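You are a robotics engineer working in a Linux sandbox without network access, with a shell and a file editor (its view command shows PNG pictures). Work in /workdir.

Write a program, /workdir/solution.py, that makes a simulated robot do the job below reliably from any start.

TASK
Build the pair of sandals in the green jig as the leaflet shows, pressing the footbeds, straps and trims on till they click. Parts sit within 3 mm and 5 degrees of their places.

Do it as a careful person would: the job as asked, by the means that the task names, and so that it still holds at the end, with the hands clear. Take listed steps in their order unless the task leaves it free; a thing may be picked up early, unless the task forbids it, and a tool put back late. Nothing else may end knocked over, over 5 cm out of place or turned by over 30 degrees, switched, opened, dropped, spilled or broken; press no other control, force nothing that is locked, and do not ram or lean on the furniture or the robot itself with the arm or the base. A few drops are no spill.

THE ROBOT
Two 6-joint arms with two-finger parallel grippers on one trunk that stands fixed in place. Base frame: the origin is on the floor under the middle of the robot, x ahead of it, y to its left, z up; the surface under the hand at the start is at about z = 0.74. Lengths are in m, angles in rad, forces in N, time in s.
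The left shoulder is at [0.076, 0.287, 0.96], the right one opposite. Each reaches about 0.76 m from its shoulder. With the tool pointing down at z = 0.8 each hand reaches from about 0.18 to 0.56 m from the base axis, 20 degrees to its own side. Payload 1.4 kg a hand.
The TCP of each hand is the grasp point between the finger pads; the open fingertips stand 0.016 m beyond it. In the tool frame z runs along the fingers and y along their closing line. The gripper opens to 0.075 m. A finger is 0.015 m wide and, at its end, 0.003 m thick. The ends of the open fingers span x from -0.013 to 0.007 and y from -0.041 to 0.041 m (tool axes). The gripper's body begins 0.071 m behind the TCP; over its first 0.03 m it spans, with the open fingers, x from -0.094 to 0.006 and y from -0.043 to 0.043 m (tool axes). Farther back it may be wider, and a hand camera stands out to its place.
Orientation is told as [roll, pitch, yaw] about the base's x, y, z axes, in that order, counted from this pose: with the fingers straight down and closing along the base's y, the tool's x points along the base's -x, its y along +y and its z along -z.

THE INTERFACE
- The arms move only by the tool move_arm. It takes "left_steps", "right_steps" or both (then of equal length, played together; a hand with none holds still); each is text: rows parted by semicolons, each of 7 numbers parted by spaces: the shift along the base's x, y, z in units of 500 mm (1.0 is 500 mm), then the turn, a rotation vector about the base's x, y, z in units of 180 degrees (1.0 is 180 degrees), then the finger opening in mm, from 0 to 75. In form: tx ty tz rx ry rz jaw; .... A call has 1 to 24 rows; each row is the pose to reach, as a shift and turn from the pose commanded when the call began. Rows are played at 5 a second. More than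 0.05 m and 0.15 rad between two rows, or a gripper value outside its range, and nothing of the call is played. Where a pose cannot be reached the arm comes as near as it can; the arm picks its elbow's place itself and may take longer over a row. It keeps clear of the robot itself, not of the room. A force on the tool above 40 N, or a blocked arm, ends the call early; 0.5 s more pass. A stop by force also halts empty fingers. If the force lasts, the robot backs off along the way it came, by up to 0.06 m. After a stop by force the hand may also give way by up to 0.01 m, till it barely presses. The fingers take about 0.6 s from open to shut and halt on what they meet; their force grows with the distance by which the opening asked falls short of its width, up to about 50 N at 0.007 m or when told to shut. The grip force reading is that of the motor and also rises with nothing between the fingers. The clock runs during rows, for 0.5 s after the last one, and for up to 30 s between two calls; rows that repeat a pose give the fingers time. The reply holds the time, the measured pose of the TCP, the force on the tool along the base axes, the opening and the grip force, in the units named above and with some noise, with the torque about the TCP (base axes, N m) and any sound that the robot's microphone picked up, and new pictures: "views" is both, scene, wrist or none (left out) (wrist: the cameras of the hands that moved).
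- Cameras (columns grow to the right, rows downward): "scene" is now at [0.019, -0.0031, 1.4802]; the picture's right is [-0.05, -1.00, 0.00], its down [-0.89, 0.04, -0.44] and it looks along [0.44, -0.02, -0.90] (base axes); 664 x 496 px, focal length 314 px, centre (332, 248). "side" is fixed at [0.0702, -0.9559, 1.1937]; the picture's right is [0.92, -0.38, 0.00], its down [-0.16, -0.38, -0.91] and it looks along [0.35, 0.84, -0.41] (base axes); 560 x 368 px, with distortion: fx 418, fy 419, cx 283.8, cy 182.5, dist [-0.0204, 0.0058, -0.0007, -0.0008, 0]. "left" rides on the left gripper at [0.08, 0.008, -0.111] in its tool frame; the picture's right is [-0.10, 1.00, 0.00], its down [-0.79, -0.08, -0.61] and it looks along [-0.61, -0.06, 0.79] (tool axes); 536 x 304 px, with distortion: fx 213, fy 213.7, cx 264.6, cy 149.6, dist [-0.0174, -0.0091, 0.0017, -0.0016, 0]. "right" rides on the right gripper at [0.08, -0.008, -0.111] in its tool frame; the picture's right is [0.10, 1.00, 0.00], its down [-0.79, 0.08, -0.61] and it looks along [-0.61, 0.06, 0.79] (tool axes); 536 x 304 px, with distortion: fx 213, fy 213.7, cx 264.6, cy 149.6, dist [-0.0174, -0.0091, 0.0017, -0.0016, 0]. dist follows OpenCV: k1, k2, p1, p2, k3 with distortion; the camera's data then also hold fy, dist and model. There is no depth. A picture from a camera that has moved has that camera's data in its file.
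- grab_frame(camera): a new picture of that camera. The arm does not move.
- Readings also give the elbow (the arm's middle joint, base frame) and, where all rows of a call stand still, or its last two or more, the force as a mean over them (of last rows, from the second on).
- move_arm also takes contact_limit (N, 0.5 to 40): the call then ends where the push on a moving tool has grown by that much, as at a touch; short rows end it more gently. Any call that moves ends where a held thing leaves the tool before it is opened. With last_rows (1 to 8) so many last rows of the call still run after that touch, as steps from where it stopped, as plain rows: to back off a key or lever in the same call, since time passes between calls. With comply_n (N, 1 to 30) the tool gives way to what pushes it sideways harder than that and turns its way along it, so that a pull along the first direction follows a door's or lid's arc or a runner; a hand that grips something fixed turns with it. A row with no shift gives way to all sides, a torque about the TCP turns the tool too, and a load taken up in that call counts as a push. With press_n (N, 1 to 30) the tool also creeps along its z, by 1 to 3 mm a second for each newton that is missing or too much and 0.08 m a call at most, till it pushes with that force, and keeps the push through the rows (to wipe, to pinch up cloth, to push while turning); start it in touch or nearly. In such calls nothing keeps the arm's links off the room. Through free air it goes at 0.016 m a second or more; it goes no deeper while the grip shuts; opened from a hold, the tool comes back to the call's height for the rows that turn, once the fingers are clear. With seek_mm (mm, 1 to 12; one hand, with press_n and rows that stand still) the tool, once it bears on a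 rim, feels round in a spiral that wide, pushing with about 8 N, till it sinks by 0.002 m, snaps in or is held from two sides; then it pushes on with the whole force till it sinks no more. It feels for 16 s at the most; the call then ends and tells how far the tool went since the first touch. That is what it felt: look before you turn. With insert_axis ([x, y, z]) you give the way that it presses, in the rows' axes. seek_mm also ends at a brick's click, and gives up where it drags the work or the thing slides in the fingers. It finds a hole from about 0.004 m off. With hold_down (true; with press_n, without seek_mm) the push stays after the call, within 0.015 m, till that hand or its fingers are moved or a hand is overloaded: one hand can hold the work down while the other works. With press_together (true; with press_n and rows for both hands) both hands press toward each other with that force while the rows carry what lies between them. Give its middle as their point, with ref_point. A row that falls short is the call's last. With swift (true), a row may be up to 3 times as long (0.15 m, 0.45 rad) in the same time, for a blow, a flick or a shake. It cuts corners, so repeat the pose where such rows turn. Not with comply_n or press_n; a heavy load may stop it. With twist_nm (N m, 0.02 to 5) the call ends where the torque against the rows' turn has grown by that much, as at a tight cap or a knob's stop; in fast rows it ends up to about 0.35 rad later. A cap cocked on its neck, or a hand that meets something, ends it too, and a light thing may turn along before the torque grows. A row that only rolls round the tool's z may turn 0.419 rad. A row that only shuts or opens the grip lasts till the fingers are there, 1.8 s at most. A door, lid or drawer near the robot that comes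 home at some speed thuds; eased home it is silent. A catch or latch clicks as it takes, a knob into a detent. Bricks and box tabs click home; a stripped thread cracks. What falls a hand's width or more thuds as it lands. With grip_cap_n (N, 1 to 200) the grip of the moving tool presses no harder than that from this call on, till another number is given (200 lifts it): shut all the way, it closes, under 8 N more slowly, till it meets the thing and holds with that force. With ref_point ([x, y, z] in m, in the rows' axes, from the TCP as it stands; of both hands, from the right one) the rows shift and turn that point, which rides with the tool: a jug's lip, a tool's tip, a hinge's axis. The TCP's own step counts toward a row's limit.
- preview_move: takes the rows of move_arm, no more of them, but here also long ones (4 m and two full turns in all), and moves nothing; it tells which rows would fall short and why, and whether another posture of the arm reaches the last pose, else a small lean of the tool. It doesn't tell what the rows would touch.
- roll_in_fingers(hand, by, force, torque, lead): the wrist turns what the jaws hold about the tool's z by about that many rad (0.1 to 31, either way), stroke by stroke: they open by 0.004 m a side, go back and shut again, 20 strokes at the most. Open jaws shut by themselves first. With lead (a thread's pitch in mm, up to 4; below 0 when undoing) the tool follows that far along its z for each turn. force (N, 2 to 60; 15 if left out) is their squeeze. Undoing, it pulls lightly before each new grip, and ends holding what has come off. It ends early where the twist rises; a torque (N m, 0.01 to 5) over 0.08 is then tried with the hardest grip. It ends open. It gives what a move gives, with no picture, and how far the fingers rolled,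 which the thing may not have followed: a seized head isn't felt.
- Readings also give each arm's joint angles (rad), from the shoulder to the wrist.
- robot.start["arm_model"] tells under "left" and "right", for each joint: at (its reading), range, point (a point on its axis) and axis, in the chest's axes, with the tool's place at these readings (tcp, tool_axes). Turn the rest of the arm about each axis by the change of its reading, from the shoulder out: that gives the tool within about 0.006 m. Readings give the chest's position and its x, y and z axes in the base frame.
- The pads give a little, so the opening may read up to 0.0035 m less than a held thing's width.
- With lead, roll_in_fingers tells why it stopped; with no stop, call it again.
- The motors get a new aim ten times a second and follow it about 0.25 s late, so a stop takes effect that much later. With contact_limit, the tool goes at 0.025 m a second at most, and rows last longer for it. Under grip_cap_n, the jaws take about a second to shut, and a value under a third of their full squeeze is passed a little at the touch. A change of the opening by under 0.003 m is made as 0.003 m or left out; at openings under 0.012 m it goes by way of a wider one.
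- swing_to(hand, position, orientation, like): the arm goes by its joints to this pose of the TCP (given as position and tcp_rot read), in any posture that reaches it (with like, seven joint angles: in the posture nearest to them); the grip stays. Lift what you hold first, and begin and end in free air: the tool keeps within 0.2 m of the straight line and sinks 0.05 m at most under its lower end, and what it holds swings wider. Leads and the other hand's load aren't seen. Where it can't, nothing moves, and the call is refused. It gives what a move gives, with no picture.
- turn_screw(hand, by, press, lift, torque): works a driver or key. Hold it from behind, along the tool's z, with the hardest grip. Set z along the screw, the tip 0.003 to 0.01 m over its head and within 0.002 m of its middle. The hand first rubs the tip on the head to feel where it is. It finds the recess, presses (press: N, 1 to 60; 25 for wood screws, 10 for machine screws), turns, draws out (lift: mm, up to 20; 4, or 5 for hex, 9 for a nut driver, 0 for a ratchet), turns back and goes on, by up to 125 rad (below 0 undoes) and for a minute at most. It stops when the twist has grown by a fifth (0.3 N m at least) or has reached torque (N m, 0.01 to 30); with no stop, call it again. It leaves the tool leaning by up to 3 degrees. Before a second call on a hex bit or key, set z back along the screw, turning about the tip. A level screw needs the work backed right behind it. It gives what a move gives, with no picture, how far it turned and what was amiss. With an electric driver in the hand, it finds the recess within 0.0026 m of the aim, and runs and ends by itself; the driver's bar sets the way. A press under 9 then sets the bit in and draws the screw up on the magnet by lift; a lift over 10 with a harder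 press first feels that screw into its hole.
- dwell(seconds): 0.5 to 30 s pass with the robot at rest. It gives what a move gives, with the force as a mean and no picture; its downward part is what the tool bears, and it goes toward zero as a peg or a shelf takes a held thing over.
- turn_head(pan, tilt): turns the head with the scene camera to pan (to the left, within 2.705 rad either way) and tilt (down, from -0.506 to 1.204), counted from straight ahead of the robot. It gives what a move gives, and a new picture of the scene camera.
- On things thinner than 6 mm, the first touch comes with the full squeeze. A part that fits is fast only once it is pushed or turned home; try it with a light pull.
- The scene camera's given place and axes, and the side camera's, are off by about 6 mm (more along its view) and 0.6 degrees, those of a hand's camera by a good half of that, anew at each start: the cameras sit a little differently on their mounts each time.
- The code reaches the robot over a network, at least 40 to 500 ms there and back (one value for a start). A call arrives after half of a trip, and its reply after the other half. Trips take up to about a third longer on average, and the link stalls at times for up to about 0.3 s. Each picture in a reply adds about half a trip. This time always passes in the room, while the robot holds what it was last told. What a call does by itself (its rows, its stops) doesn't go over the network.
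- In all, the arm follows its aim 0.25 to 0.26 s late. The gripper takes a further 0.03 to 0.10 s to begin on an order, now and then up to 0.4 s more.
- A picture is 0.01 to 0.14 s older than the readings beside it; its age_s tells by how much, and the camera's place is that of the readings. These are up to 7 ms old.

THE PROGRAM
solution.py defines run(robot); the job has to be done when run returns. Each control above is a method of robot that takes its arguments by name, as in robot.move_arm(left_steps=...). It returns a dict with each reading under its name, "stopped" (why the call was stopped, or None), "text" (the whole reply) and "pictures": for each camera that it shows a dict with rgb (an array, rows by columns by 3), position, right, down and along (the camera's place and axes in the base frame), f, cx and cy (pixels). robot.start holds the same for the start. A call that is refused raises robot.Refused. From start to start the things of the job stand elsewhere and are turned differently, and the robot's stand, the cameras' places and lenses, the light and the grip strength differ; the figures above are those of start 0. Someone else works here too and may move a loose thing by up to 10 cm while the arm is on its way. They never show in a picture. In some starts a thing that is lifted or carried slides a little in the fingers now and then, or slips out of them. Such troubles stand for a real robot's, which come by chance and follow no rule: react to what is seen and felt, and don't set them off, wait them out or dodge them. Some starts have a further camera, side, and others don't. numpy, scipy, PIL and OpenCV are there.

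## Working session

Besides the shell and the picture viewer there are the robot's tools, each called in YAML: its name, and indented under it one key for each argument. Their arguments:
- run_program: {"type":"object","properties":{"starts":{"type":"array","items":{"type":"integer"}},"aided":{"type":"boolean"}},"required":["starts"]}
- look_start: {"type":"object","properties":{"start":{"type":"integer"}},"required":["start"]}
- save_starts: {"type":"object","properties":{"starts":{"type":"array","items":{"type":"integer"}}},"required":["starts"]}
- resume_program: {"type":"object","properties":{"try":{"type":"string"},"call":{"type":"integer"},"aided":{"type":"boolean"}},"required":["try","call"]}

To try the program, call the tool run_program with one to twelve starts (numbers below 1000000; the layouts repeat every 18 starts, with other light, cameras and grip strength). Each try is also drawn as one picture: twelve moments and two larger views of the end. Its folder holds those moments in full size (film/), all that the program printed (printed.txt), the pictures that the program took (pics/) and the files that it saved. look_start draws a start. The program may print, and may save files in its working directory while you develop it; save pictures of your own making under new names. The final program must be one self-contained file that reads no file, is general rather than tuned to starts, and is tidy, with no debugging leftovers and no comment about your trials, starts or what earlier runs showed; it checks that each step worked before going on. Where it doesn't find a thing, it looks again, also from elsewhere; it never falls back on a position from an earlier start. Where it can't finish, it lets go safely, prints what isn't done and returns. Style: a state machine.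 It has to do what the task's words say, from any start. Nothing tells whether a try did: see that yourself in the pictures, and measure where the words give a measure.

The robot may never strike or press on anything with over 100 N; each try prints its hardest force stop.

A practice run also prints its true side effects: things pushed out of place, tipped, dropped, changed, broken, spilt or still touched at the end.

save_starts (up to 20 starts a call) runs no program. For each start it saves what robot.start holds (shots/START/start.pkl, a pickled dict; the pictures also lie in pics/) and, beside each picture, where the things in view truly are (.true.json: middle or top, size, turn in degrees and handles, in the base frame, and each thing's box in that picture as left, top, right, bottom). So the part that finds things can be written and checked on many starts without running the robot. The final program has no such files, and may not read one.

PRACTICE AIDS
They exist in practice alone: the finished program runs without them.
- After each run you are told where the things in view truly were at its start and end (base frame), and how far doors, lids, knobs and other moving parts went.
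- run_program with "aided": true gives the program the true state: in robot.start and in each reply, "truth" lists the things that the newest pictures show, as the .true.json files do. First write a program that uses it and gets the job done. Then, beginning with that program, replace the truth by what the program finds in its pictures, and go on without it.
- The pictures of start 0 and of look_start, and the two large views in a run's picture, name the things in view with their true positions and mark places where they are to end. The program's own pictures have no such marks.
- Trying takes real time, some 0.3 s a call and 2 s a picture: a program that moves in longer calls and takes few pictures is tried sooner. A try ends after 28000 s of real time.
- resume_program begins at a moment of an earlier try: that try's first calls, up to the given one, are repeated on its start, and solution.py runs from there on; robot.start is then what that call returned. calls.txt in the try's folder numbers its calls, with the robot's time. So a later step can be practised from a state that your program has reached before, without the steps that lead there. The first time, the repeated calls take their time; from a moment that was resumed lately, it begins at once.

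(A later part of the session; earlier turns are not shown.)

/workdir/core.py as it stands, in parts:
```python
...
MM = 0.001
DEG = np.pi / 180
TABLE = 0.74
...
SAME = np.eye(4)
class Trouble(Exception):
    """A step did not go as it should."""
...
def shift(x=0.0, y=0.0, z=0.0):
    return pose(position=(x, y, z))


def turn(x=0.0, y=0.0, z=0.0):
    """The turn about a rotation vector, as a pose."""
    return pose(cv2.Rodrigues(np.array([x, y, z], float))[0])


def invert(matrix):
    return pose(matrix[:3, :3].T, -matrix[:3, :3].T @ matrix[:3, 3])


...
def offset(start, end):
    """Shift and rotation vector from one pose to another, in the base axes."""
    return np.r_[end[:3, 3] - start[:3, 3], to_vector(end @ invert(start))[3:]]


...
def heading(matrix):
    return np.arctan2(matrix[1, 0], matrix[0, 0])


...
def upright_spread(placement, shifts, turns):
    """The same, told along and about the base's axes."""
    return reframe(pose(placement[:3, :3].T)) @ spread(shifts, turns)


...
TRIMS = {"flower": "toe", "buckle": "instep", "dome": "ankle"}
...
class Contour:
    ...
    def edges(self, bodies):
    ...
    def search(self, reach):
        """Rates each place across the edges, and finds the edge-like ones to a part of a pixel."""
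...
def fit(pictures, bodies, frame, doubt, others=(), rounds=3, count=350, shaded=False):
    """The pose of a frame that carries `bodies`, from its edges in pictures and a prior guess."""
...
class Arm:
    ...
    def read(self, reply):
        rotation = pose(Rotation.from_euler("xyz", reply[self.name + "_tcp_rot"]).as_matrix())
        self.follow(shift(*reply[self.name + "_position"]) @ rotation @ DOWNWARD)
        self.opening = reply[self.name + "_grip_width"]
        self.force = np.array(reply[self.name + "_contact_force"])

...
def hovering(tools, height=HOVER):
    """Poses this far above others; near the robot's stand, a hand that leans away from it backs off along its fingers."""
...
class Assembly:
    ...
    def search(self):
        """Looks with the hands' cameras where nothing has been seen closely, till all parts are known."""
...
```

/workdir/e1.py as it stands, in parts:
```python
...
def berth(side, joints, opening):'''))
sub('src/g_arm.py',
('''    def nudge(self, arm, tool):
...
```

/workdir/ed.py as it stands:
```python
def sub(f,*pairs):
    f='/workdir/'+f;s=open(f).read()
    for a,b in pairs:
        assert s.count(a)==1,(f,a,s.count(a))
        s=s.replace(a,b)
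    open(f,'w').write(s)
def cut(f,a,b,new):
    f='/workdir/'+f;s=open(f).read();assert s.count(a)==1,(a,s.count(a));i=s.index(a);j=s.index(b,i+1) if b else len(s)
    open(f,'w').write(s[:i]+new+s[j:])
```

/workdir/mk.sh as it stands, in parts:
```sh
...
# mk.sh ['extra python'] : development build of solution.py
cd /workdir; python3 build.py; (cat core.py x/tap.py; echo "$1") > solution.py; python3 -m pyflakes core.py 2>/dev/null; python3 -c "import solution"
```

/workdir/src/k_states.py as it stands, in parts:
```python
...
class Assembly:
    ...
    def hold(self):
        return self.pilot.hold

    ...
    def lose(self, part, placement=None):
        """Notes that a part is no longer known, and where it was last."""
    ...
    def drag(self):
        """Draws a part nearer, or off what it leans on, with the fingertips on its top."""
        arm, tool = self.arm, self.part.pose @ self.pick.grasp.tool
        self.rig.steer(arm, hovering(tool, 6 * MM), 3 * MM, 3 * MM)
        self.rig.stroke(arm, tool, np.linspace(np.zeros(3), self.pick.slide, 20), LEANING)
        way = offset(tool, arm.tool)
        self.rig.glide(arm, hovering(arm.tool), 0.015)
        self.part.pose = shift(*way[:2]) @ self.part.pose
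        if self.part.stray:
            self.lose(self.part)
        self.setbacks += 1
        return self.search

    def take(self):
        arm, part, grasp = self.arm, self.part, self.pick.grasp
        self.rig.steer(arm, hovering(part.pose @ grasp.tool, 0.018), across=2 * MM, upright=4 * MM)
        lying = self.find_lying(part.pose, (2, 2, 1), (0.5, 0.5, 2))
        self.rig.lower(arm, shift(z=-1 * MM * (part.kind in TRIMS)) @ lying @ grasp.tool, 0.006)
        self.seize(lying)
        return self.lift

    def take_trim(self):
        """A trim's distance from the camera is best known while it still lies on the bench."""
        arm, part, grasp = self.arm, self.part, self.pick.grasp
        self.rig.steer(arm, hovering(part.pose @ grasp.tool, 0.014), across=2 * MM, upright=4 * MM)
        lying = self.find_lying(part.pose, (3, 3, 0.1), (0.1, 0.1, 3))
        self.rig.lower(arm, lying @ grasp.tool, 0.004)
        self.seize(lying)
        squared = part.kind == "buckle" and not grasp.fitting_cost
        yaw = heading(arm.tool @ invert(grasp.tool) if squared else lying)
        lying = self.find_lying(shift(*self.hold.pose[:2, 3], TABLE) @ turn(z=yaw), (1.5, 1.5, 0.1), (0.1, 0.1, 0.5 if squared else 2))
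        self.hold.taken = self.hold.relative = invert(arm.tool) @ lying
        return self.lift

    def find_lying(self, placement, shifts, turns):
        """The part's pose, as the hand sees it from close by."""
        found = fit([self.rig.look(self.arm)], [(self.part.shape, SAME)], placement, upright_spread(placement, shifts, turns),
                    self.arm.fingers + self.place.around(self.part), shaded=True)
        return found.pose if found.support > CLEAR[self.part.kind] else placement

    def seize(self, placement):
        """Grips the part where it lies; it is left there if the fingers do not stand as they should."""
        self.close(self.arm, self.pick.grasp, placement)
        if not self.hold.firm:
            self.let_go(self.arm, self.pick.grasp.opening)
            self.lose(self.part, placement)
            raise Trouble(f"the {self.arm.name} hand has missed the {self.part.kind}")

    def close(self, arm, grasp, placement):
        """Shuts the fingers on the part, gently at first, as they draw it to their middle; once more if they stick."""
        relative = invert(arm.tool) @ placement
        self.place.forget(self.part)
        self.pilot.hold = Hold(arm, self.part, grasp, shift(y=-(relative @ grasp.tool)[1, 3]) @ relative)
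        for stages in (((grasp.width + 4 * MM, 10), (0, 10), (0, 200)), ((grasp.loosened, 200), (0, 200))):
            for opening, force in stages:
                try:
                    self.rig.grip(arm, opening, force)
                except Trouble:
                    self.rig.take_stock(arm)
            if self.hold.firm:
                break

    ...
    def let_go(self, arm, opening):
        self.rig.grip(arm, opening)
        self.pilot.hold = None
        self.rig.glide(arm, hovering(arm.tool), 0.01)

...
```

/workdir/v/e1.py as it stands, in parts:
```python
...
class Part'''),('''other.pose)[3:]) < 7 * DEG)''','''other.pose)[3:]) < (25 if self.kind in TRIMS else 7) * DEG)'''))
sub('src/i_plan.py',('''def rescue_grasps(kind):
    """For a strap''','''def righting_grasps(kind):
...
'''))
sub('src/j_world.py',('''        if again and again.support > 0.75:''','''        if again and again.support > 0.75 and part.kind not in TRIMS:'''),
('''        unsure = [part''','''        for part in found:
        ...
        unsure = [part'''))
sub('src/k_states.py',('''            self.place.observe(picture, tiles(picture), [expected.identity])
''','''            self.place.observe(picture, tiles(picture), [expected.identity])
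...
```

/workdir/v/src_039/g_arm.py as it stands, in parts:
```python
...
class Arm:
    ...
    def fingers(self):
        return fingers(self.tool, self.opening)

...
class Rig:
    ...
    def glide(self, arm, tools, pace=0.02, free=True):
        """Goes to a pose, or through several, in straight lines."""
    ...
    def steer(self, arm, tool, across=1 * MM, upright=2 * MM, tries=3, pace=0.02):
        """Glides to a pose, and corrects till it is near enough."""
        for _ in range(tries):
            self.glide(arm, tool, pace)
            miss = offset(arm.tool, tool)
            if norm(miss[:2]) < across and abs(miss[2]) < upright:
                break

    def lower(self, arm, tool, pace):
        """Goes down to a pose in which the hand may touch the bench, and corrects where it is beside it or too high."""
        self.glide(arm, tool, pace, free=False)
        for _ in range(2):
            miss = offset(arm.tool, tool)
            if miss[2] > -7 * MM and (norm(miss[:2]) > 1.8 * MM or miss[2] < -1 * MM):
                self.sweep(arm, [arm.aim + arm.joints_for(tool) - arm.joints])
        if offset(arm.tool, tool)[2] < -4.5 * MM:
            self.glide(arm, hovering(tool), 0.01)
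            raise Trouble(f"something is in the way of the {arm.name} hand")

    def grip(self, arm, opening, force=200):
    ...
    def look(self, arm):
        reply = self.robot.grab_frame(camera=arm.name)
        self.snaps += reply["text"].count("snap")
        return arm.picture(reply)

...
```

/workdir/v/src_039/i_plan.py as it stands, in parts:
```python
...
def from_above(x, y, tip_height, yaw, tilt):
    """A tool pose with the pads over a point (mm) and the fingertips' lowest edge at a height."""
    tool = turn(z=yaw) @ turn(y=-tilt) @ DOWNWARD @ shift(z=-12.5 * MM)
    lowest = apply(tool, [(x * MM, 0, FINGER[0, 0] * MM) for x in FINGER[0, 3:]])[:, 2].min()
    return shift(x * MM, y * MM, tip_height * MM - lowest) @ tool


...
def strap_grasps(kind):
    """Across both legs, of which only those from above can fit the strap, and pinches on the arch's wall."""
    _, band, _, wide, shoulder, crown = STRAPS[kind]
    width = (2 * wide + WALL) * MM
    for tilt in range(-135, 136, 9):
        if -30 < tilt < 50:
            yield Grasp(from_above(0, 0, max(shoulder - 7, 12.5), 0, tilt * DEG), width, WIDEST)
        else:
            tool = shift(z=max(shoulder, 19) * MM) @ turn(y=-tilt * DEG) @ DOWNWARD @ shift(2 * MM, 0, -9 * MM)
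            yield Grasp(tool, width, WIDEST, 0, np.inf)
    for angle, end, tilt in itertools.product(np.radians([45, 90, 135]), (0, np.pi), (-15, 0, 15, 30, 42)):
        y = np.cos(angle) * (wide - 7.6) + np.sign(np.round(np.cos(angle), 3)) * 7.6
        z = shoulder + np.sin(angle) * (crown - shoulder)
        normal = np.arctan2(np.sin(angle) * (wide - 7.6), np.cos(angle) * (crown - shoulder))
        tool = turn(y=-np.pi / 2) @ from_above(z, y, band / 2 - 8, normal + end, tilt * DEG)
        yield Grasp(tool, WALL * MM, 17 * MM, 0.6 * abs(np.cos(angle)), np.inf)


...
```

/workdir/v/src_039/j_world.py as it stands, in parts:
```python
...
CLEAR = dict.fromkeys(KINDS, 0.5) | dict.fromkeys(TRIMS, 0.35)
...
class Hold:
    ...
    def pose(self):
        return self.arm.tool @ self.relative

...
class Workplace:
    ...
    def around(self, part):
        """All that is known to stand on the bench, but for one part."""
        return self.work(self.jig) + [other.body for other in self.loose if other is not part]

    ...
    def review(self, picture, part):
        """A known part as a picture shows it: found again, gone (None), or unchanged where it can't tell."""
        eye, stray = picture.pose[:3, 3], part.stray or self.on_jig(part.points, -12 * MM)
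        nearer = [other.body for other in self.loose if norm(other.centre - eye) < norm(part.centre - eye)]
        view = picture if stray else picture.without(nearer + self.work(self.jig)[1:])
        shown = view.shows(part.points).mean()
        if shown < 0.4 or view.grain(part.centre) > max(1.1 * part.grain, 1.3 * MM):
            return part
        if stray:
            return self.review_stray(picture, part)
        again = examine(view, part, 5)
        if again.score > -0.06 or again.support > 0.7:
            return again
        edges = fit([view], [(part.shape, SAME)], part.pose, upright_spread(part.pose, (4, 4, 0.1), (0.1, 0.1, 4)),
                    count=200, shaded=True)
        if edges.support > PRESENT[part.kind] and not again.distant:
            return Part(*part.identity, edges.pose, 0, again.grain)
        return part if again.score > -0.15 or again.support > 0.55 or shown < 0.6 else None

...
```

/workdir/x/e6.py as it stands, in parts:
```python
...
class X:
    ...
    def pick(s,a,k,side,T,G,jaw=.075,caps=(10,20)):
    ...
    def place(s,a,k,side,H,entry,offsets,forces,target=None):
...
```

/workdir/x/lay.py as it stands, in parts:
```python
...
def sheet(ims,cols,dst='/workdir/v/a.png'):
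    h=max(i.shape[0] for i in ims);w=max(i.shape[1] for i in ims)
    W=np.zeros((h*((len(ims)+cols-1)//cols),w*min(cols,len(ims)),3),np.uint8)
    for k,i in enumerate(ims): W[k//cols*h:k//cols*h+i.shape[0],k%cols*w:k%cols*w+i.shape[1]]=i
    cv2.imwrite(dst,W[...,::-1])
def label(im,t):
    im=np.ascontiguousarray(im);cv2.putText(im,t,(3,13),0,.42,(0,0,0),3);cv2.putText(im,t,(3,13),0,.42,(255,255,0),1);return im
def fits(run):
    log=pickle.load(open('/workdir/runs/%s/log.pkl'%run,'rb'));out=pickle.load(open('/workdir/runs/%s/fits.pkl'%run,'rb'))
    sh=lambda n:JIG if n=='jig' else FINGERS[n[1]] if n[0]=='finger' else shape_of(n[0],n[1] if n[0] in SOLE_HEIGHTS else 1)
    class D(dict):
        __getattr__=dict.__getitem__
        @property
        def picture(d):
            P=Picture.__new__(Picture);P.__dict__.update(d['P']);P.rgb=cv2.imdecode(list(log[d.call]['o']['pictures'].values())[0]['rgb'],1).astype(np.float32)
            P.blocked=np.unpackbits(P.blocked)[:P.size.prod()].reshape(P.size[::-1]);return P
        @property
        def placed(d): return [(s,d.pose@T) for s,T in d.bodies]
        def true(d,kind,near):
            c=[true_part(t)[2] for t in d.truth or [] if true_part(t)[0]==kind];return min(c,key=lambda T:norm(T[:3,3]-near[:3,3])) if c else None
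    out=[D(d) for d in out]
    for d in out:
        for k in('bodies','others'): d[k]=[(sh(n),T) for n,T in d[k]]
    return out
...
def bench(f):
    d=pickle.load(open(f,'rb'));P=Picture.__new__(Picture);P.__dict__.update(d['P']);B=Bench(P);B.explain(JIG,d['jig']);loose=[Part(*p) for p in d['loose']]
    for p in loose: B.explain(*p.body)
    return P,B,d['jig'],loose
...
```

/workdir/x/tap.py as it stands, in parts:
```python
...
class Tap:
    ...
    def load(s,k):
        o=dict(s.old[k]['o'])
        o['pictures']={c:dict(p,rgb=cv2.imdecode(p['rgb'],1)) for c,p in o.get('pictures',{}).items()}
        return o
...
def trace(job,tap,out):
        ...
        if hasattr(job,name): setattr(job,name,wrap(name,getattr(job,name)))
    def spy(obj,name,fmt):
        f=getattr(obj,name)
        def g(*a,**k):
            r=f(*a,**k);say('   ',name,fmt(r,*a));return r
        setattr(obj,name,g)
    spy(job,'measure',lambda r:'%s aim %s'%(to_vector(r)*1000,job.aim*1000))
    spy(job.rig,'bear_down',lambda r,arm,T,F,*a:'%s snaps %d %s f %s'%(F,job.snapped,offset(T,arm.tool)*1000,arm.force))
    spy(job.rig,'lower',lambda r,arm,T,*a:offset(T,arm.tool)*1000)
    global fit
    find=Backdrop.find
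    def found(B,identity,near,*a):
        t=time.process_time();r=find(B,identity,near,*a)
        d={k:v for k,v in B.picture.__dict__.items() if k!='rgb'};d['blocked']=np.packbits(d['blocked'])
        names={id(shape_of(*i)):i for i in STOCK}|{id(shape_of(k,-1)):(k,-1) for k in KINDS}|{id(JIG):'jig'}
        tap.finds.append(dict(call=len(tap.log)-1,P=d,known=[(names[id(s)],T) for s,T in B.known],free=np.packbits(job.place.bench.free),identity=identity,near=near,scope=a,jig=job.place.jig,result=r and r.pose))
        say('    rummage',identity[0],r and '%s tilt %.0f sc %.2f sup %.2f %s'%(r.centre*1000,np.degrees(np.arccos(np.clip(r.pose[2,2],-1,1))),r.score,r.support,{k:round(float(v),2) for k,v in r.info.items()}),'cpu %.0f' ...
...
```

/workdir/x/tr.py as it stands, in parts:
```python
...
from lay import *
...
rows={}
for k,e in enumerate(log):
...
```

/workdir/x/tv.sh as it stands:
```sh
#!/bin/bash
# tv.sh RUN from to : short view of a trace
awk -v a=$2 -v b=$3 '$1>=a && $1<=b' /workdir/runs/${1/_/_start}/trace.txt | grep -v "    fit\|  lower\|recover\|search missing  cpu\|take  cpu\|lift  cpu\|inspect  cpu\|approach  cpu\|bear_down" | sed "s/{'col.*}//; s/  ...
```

```bash
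cd /workdir; grep -n "^STRAPS\|^TAB\|^WALL\|POST" src/d_parts.py | head; sed -n '/^STRAPS/,/^$/p' src/d_parts.py; sed -n '/^def strap_shape/,/^$/p' src/d_parts.py; x/tv.sh 039_167 387 440 | grep -B3 -A3 '!!'; cat > x/u3.py <<'EOF'
from lay import *
ims=[]
for a in sys.argv[1:]:
    run,k=a.split(':');log=pickle.load(open('/workdir/runs/%s/log.pkl'%run.replace('_','_start'),'rb'));k=int(k)
    while not log[k]['o'].get('pictures'): k+=1
    ims.append(label(cv2.imdecode(list(log[k]['o']['pictures'].values())[0]['rgb'],1),'%s %d'%(run,k)))
sheet(ims,2)
EOF
cd x; python3 u3.py 039_167:380 039_167:383 039_168:287 039_168:290
```

```text
48:STRAPS = {"toe": Strap(72, 24.1, 30.2, 31, 17.1, 36.2), "instep": Strap(25.9, 26.1, 26.8, 30.4, 25.4, 52.5),
50:TAB, WALL, POST = 7.8, 2.6, 4.5
89:    return Shape([loft(rings, kind), prism(circle(2.35, corners=8), top, top + POST, "brass")])
STRAPS = {"toe": Strap(72, 24.1, 30.2, 31, 17.1, 36.2), "instep": Strap(25.9, 26.1, 26.8, 30.4, 25.4, 52.5),
          "ankle": Strap(-51.6, 22.1, 19.7, 30, 34.3, 70.1)}
TAB, WALL, POST = 7.8, 2.6, 4.5
TRIMS = {"flower": "toe", "buckle": "instep", "dome": "ankle"}
KINDS = (*SOLE_HEIGHTS, *STRAPS, *TRIMS)
SYMMETRY = dict(zip(KINDS, (1, 1, 1, 2, 2, 2, 6, 2, 24)))

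def strap_shape(kind):
    line, band, crown = strap_line(kind), STRAPS[kind].band, STRAPS[kind].crown
    taper = np.r_[0.4, np.ones(len(line) - 2), 0.4]
    outer, inner = border(line, taper * WALL / 2), border(line, -taper * WALL / 2)
    rings = [[(-x, *a), (x, *a), (x, *b), (-x, *b)] for x, a, b in zip(band / 2 - 1 + taper, outer, inner)]
    top = crown + WALL / 2
    return Shape([loft(rings, kind), prism(circle(2.35, corners=8), top, top + POST, "brass")])
```

View /workdir/v/a.png

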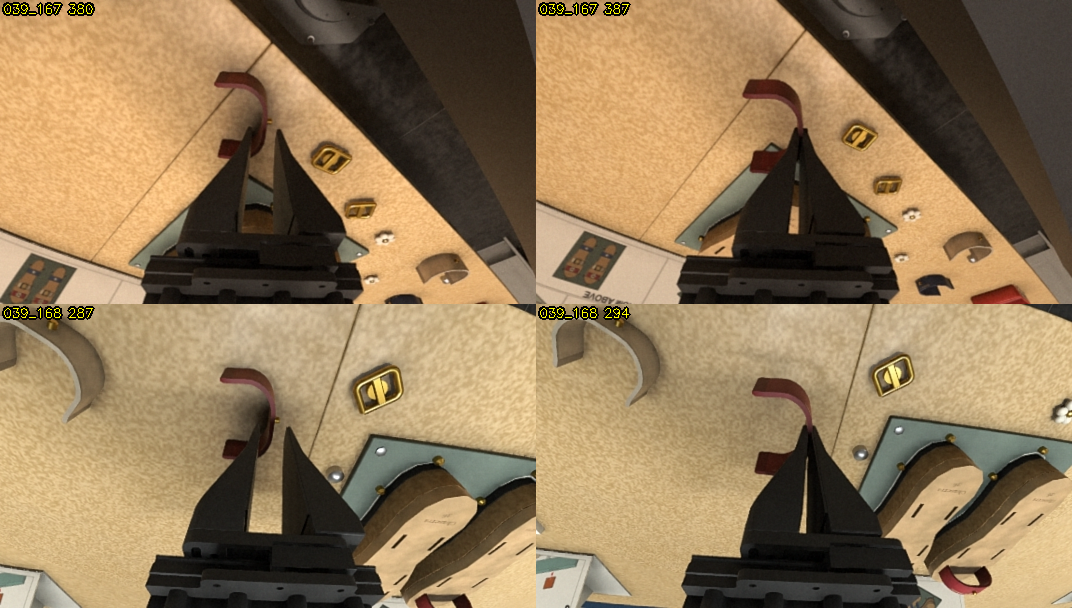

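```bash
cd /workdir; cat > x/u4.py <<'EOF'
import re,glob,collections,pickle,numpy as np
rows=[]
for f in sorted(glob.glob('/workdir/runs/03[2359]*/trace.txt')):
    L=open(f).read().split('\n');log=None;cur=None
    for l in L:
        m=re.search(r'choose w 3 (\w+).*tilt (\d+)',l)
        if m: cur=dict(kind=m[1],tilt=int(m[2]),run=f.split('/')[3])
        elif 'choose' in l: cur=None
        m=re.search(r'^ *(\d+) .*   lower \[ *(\S+) +(\S+) +(\S+)',l)
        if m and cur:
            log=log or pickle.load(open(f.replace('trace.txt','log.pkl'),'rb'));k=int(m[1]);arm='left' if 'left_steps' in log[k]['a'] else 'right'
            es=[e for e in log[k+1:k+7] if 'grip_cap_n' in e['a']]
            cur.update(z=float(m[4]),stop=any(e['o']['stopped'] for e in es),w=[round(e['o'][arm+'_grip_width']*1000,1) for e in es],fz=[round(e['o'][arm+'_contact_force'][2]) for e in es],k=k);rows.append(cur);cur=None
print(collections.Counter((r['kind'],r['tilt']) for r in rows))
for r in sorted(rows,key=lambda r:r['z'])[:14]: print(r)
print([r for r in rows if r['stop'] or r['w'][-1]>3.5 or len(r['w'])>3])
EOF
python3 x/u4.py | cut -c1-900; grep -B12 '!!' runs/039_start167/trace.txt | cut -c1-140 | tail -14
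```

```text
Counter({('instep', 0): 25, ('toe', 0): 24, ('ankle', 15): 23, ('toe', 15): 14, ('ankle', 0): 5, ('toe', 42): 5, ('instep', 15): 4, ('ankle', 42): 4, ('toe', 30): 4, ('instep', 30): 4, ('instep', 42): 2, ('ankle', 30): 2})
{'kind': 'instep', 'tilt': 30, 'run': '039_start166', 'z': -3.1, 'stop': False, 'w': [5.4, 3.6, 3.2], 'fz': [0, 1, 0], 'k': 396}
{'kind': 'toe', 'tilt': 0, 'run': '039_start167', 'z': -2.9, 'stop': False, 'w': [7.0, 7.0, 7.0, 17.1, 6.7, 16.8], 'fz': [0, 0, 0, 0, 0, 0], 'k': 323}
{'kind': 'toe', 'tilt': 42, 'run': '039_start166', 'z': -2.7, 'stop': False, 'w': [5.6, 2.8, 2.8], 'fz': [0, 0, -1], 'k': 300}
{'kind': 'toe', 'tilt': 42, 'run': '035_start145', 'z': -2.6, 'stop': False, 'w': [6.9, 3.0, 2.5], 'fz': [1, 2, 1], 'k': 331}
{'kind': 'instep', 'tilt': 42, 'run': '035_start142', 'z': -2.5, 'stop': False, 'w': [6.2, 4.3, 3.8], 'fz': [0, 1, 1], 'k': 447}
{'kind': 'ankle', 'tilt': 42, 'run': '035_start138', 'z': -2.2, 'stop': False, 'w': [5.6, 4.9, 4.5], 'fz': [1, 3, 2], 'k': 567}
{'kind': 'instep', 'tilt': 0, 'run': '035_start144', 'z': -2.0, 'stop': False, 'w': [6.7, 3.8, 3.5], 'fz': [0, 0, 1], 'k': 531}
{'kind': 'toe', 'tilt': 0, 'run': '035_start146', 'z': -1.9, 'stop': False, 'w': [5.9, 3.5, 3.2], 'fz': [-1, 1, 2], 'k': 430}
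{'kind': 'ankle', 'tilt': 15, 'run': '039_start169', 'z': -1.9, 'stop': False, 'w': [7.0, 5.9, 5.5], 'fz': [1, 2, 2], 'k': 484}
{'kind': 'instep', 'tilt': 0, 'run': '035_start146', 'z': -1.8, 'stop': False, 'w': [6.9, 3.7, 3.2], 'fz': [-1, 2, 2], 'k': 473}
{'kind': 'ankle', 'tilt': 42, 'run': '039_start164', 'z': -1.7, 'stop': False, 'w': [5.5, 3.8, 3.5], 'fz': [1, 2, 1], 'k': 504}
{'kind': 'ankle', 'tilt': 30, 'run': '039_start172', 'z': -1.7, 'stop': False, 'w': [6.6, 2.3, 2.3], 'fz': [0, 2, 1], 'k': 464}
{'kind': 'ankle', 'tilt': 0, 'run': '039_start163', 'z': -1.6, 'stop': False, 'w': [6.0, 3.1, 2.6], 'fz': [1, 4, 3], 'k': 476}
{'kind': 'ankle', 'tilt': 42, 'run': '035_start146', 'z': -1.5, 'stop': False, 'w': [6.4, 4.0, 3.5], 'fz': [0, 1, 1], 'k': 594}
[{'kind': 'instep', 'tilt': 15, 'run': '035_start138', 'z': -1.0, 'stop': False, 'w': [7.0, 4.7, 4.1], 'fz': [-1, 1, 1], 'k': 478}, {'kind': 'instep', 'tilt': 15, 'run': '035_start138', 'z': -0.5, 'stop': False, 'w': [6.5, 4.7, 4.1], 'fz': [0, 1, 0], 'k': 523}, {'kind': 'ankle', 'tilt': 42, 'run': '035_start138', 'z': -2.2, 'stop': False, 'w': [5.6, 4.9, 4.5], 'fz': [1, 3, 2], 'k': 567}, {'kind': 'ankle', 'tilt': 0, 'run': '035_start138', 'z': 0.6, 'stop': False, 'w': [5.9, 4.7, 4.0], 'fz': [0, 1, 1], 'k': 587}, {'kind': 'ankle', 'tilt': 15, 'run': '035_start138', 'z': 0.8, 'stop': False, 'w': [6.1, 5.8, 5.4], 'fz': [1, 0, 0], 'k': 652}, {'kind': 'ankle', 'tilt': 15, 'run': '035_start140', 'z': -0.2, 'stop': False, 'w': [5.7, 5.3, 4.6], 'fz': [1, 1, 3], 'k': 555}, {'kind': 'ankle', 'tilt': 15, 'run': '035_start140', 'z': -0.2, 'stop': False, 'w': [6.2, 5.5, 4.8], 'fz': [2, 2, 2], 'k': 59
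 304  508s     fit find_lying 0.84 527 [ 0.2 -0.2 -0.1  8.5 -0.6  0.2]
 305  510s     lower [ 0.2 -0.3 -0.8  1.  -4.6  0.9]
 308  514s take  cpu 0
 309  515s lift  cpu 0
 310  515s     fit find 0.86 586 [-0.9  0.1 -0.6  3.9  2.1 -3.8]
 310  515s inspect rest w=63.4 cpu 1
 312  520s     fit find 0.77 588 [-1.   0.2 -0.8  2.2 35.5 -3.3]
 316  527s rest  cpu 0
 316  527s choose w 3 toe side 1 arm -1 at [267.2 -84.4 752. ] tilt 0 rss 369 cpu 1
 320  540s approach  cpu 1
 322  542s     fit find_lying 0.88 441 [ 0.7  0.2 -0.3  0.9 -2.9 -1.9]
 323  543s     lower [-0.2 -0.1 -2.9 -5.1  3.2 -0.4]
 330  552s !! take the right hand has missed the toe
```

```bash
cd /workdir; n=$(grep -m1 "missed the flower" runs/039_start166/trace.txt | awk '{print $1}'); awk -v a=$((n-22)) -v b=$((n+32)) '$1>=a && $1<=b' runs/039_start166/trace.txt | grep "choose\|!!\|  lower\|find_lying\|rummage\|review" | sed "s/{'col.*}//; s/ cpu [0-9]*//; s/ rss [0-9]*//; s/  */ /g" | cut -c1-140; cd x; python3 tr.py 039_166 flower $((n-40)) $((n+40)); ./tv.sh 039_164 310 322;  ./tv.sh 039_173 676 690
```

```text
 551 1105s choose w 26 flower side 1 arm 1 at [381. 453.4 744.4] tilt 29
 556 1115s fit find_lying 0.40 207 [ 0.5 1.2 0. -0. -0. 0.5]
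 557 1117s lower [ 0.1 0.3 0. -2.9 4.9 1.2]
 564 1131s !! take_trim the left hand has missed the flower
 566 1134s choose STRAY w 26 flower side 1 arm 1 at [457.4 482.4 744.4] tilt 29
 568 1140s rummage flower [457.7 483.1 744.6] tilt 2 sc 0.87 sup 0.89 
 572 1148s fit find_lying 0.76 202 [ 0.2 -0.7 -0. -0. 0. 12. ]
 573 1150s lower [ 0. -1.1 -1.7 0.7 0.5 0. ]
 577 1156s fit find_lying 0.82 210 [ 0.2 -0.6 -0. -0.1 -0. 13.1]
524 553 leather flower [392. 456. 745.   0.] -68.0
524 604 leather flower [ 407. -113.  745.    0.] -147.0
554 577 leather flower [466. 483. 745.   0.] -64.0
581 592 leather flower [620. 129. 838.   0.] 150.0
583 596 leather flower [620. 128. 833.   0.] 150.0
597 604 leather flower [621. 128. 824.   1.] 150.0
 310 align 
 312 measure [ 1. -0.1 2.9 0.5 2.9 -2.5] aim [0. 0.]
 312 insert snaps 0
 318 press snaps 1
 320 release 
 321 verify [-0.5 -0.2 0.2 0.3 2.3 -9.9]
 321 choose w 65 toe side -1 arm -1 at [ 281.4 -236.9 761. ] tilt 0
 677 align 
 679 measure [ -0.3 -0.8 1.7 -1.2 -10.4 1.2] aim [0. 0.]
 679 insert snaps 0
 685 press snaps 1
 687 release 
 688 verify [ 0.2 0.4 0. 0.3 -4.2 5.1]
 688 choose w 26 flower side 1 arm 1 at [398.8 68.3 744.4] tilt 44
```

```bash
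cd /workdir && python3 - <<'EOF'
from ed import *
sub('src/g_arm.py',
('''        """Goes down to a pose in which the hand may touch the bench, and corrects where it is beside it or too high."""
''','''        """Goes down to a pose in which the hand may touch the bench; returns whether it got there."""
'''),
('''        if offset(arm.tool, tool)[2] < -4.5 * MM:
            self.glide(arm, hovering(tool), 0.01)
            raise Trouble(f"something is in the way of the {arm.name} hand")
''','''        return offset(arm.tool, tool)[2] > -4.5 * MM
'''))
cut('src/k_states.py','    def take(self):','    def close(self','''    def take(self):
        arm, part, grasp = self.arm, self.part, self.pick.grasp
        self.rig.steer(arm, hovering(part.pose @ grasp.tool, 0.018), across=2 * MM, upright=4 * MM)
        lying = self.find_lying(part.pose, (2, 2, 1), (0.5, 0.5, 2))
        self.seize(shift(z=-1 * MM * (part.kind in TRIMS)) @ lying, 0.006)
        return self.lift

    def take_trim(self):
        """A trim's distance from the camera is best known while it still lies on the bench."""
        arm, part, grasp = self.arm, self.part, self.pick.grasp
        self.rig.steer(arm, hovering(part.pose @ grasp.tool, 0.014), across=2 * MM, upright=4 * MM)
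        lying = self.find_lying(part.pose, (3, 3, 0.1), (0.1, 0.1, 3))
        self.seize(lying, 0.004)
        squared = part.kind == "buckle" and not grasp.fitting_cost
        yaw = heading(arm.tool @ invert(grasp.tool) if squared else lying)
        gripped = shift(*self.hold.pose[:2, 3], TABLE) @ turn(z=yaw)
        lying = self.find_lying(gripped, (1.5, 1.5, 0.1), (0.1, 0.1, 0.5 if squared else 2))
        self.hold.taken = self.hold.relative = invert(arm.tool) @ lying
        return self.lift

    def find_lying(self, placement, shifts, turns):
        """The part's pose, as the hand sees it from close by; only a trim can hide behind the fingers."""
        found = fit([self.rig.look(self.arm)], [(self.part.shape, SAME)], placement, upright_spread(placement, shifts, turns),
                    self.arm.fingers + self.place.around(self.part), shaded=True)
        if found.support < 0.4 and self.part.kind not in TRIMS:
            raise self.retreat(f"the {self.part.kind} is no longer there")
        return found.pose if found.support > CLEAR[self.part.kind] else placement

    def seize(self, placement, pace):
        """Grips the part where it lies; it is left there if the fingers do not come to stand as they should."""
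        arm, grasp = self.arm, self.pick.grasp
        if not self.rig.lower(arm, placement @ grasp.tool, pace):
            raise self.retreat(f"something is in the way of the {arm.name} hand")
        self.close(arm, grasp, placement)
        if not self.hold.firm:
            raise self.retreat(f"the {arm.name} hand has missed the {self.part.kind}")

    def retreat(self, reason):
        """Leaves the part, which has to be found anew."""
        self.lose(self.part)
        self.let_go(self.arm, self.pick.grasp.opening)
        return Trouble(reason)

''')
sub('src/k_states.py',
('''        if self.part.stray:
            self.lose(self.part)
        self.setbacks += 1
''','''        self.lose(self.part)
        self.setbacks += 1
'''))
sub('src/j_world.py',
('or again.support > 0.55 or shown < 0.6 else None','or again.support > 0.55 or shown < 0.6 and edges.support > 0.3 else None'))
sub('src/i_plan.py',
('''        tool = turn(y=-np.pi / 2) @ from_above(z, y, band / 2 - 8, normal + end, tilt * DEG)
''','''        depth = 8 if abs(y) > 1 else 6.5
        tool = turn(y=-np.pi / 2) @ from_above(z, y, band / 2 - depth, normal + end, tilt * DEG)
'''),
('''and pinches on the arch's wall."""''','''and pinches on the wall, clear of the post."""'''))
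sub('x/tap.py',("spy(job.rig,'lower',lambda r,arm,T,*a:offset(T,arm.tool)*1000)","spy(job.rig,'lower',lambda r,arm,T,*a:offset(T,arm.tool)*1000)"))
EOF
./mk.sh; sed -n '/    def drag/,/    def take(/p' src/k_states.py; grep -c "DRAG" runs/039*/trace.txt | tr '\n' ' '
```

```text
    def drag(self):
        """Draws a part nearer, or off what it leans on, with the fingertips on its top."""
        arm, tool = self.arm, self.part.pose @ self.pick.grasp.tool
        self.rig.steer(arm, hovering(tool, 6 * MM), 3 * MM, 3 * MM)
        self.rig.stroke(arm, tool, np.linspace(np.zeros(3), self.pick.slide, 20), LEANING)
        way = offset(tool, arm.tool)
        self.rig.glide(arm, hovering(arm.tool), 0.015)
        self.part.pose = shift(*way[:2]) @ self.part.pose
        self.lose(self.part)
        self.setbacks += 1
        return self.search

    def take(self):
runs/039_start162/trace.txt:0 runs/039_start163/trace.txt:0 runs/039_start164/trace.txt:1 runs/039_start165/trace.txt:0 runs/039_start166/trace.txt:0 runs/039_start167/trace.txt:0 runs/039_start168/trace.txt:0 runs/039_start169/trace.txt:0 runs/039_start170/trace.txt:0 runs/039_start171/trace.txt:0 runs/039_start172/trace.txt:1 runs/039_start173/trace.txt:3 
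```

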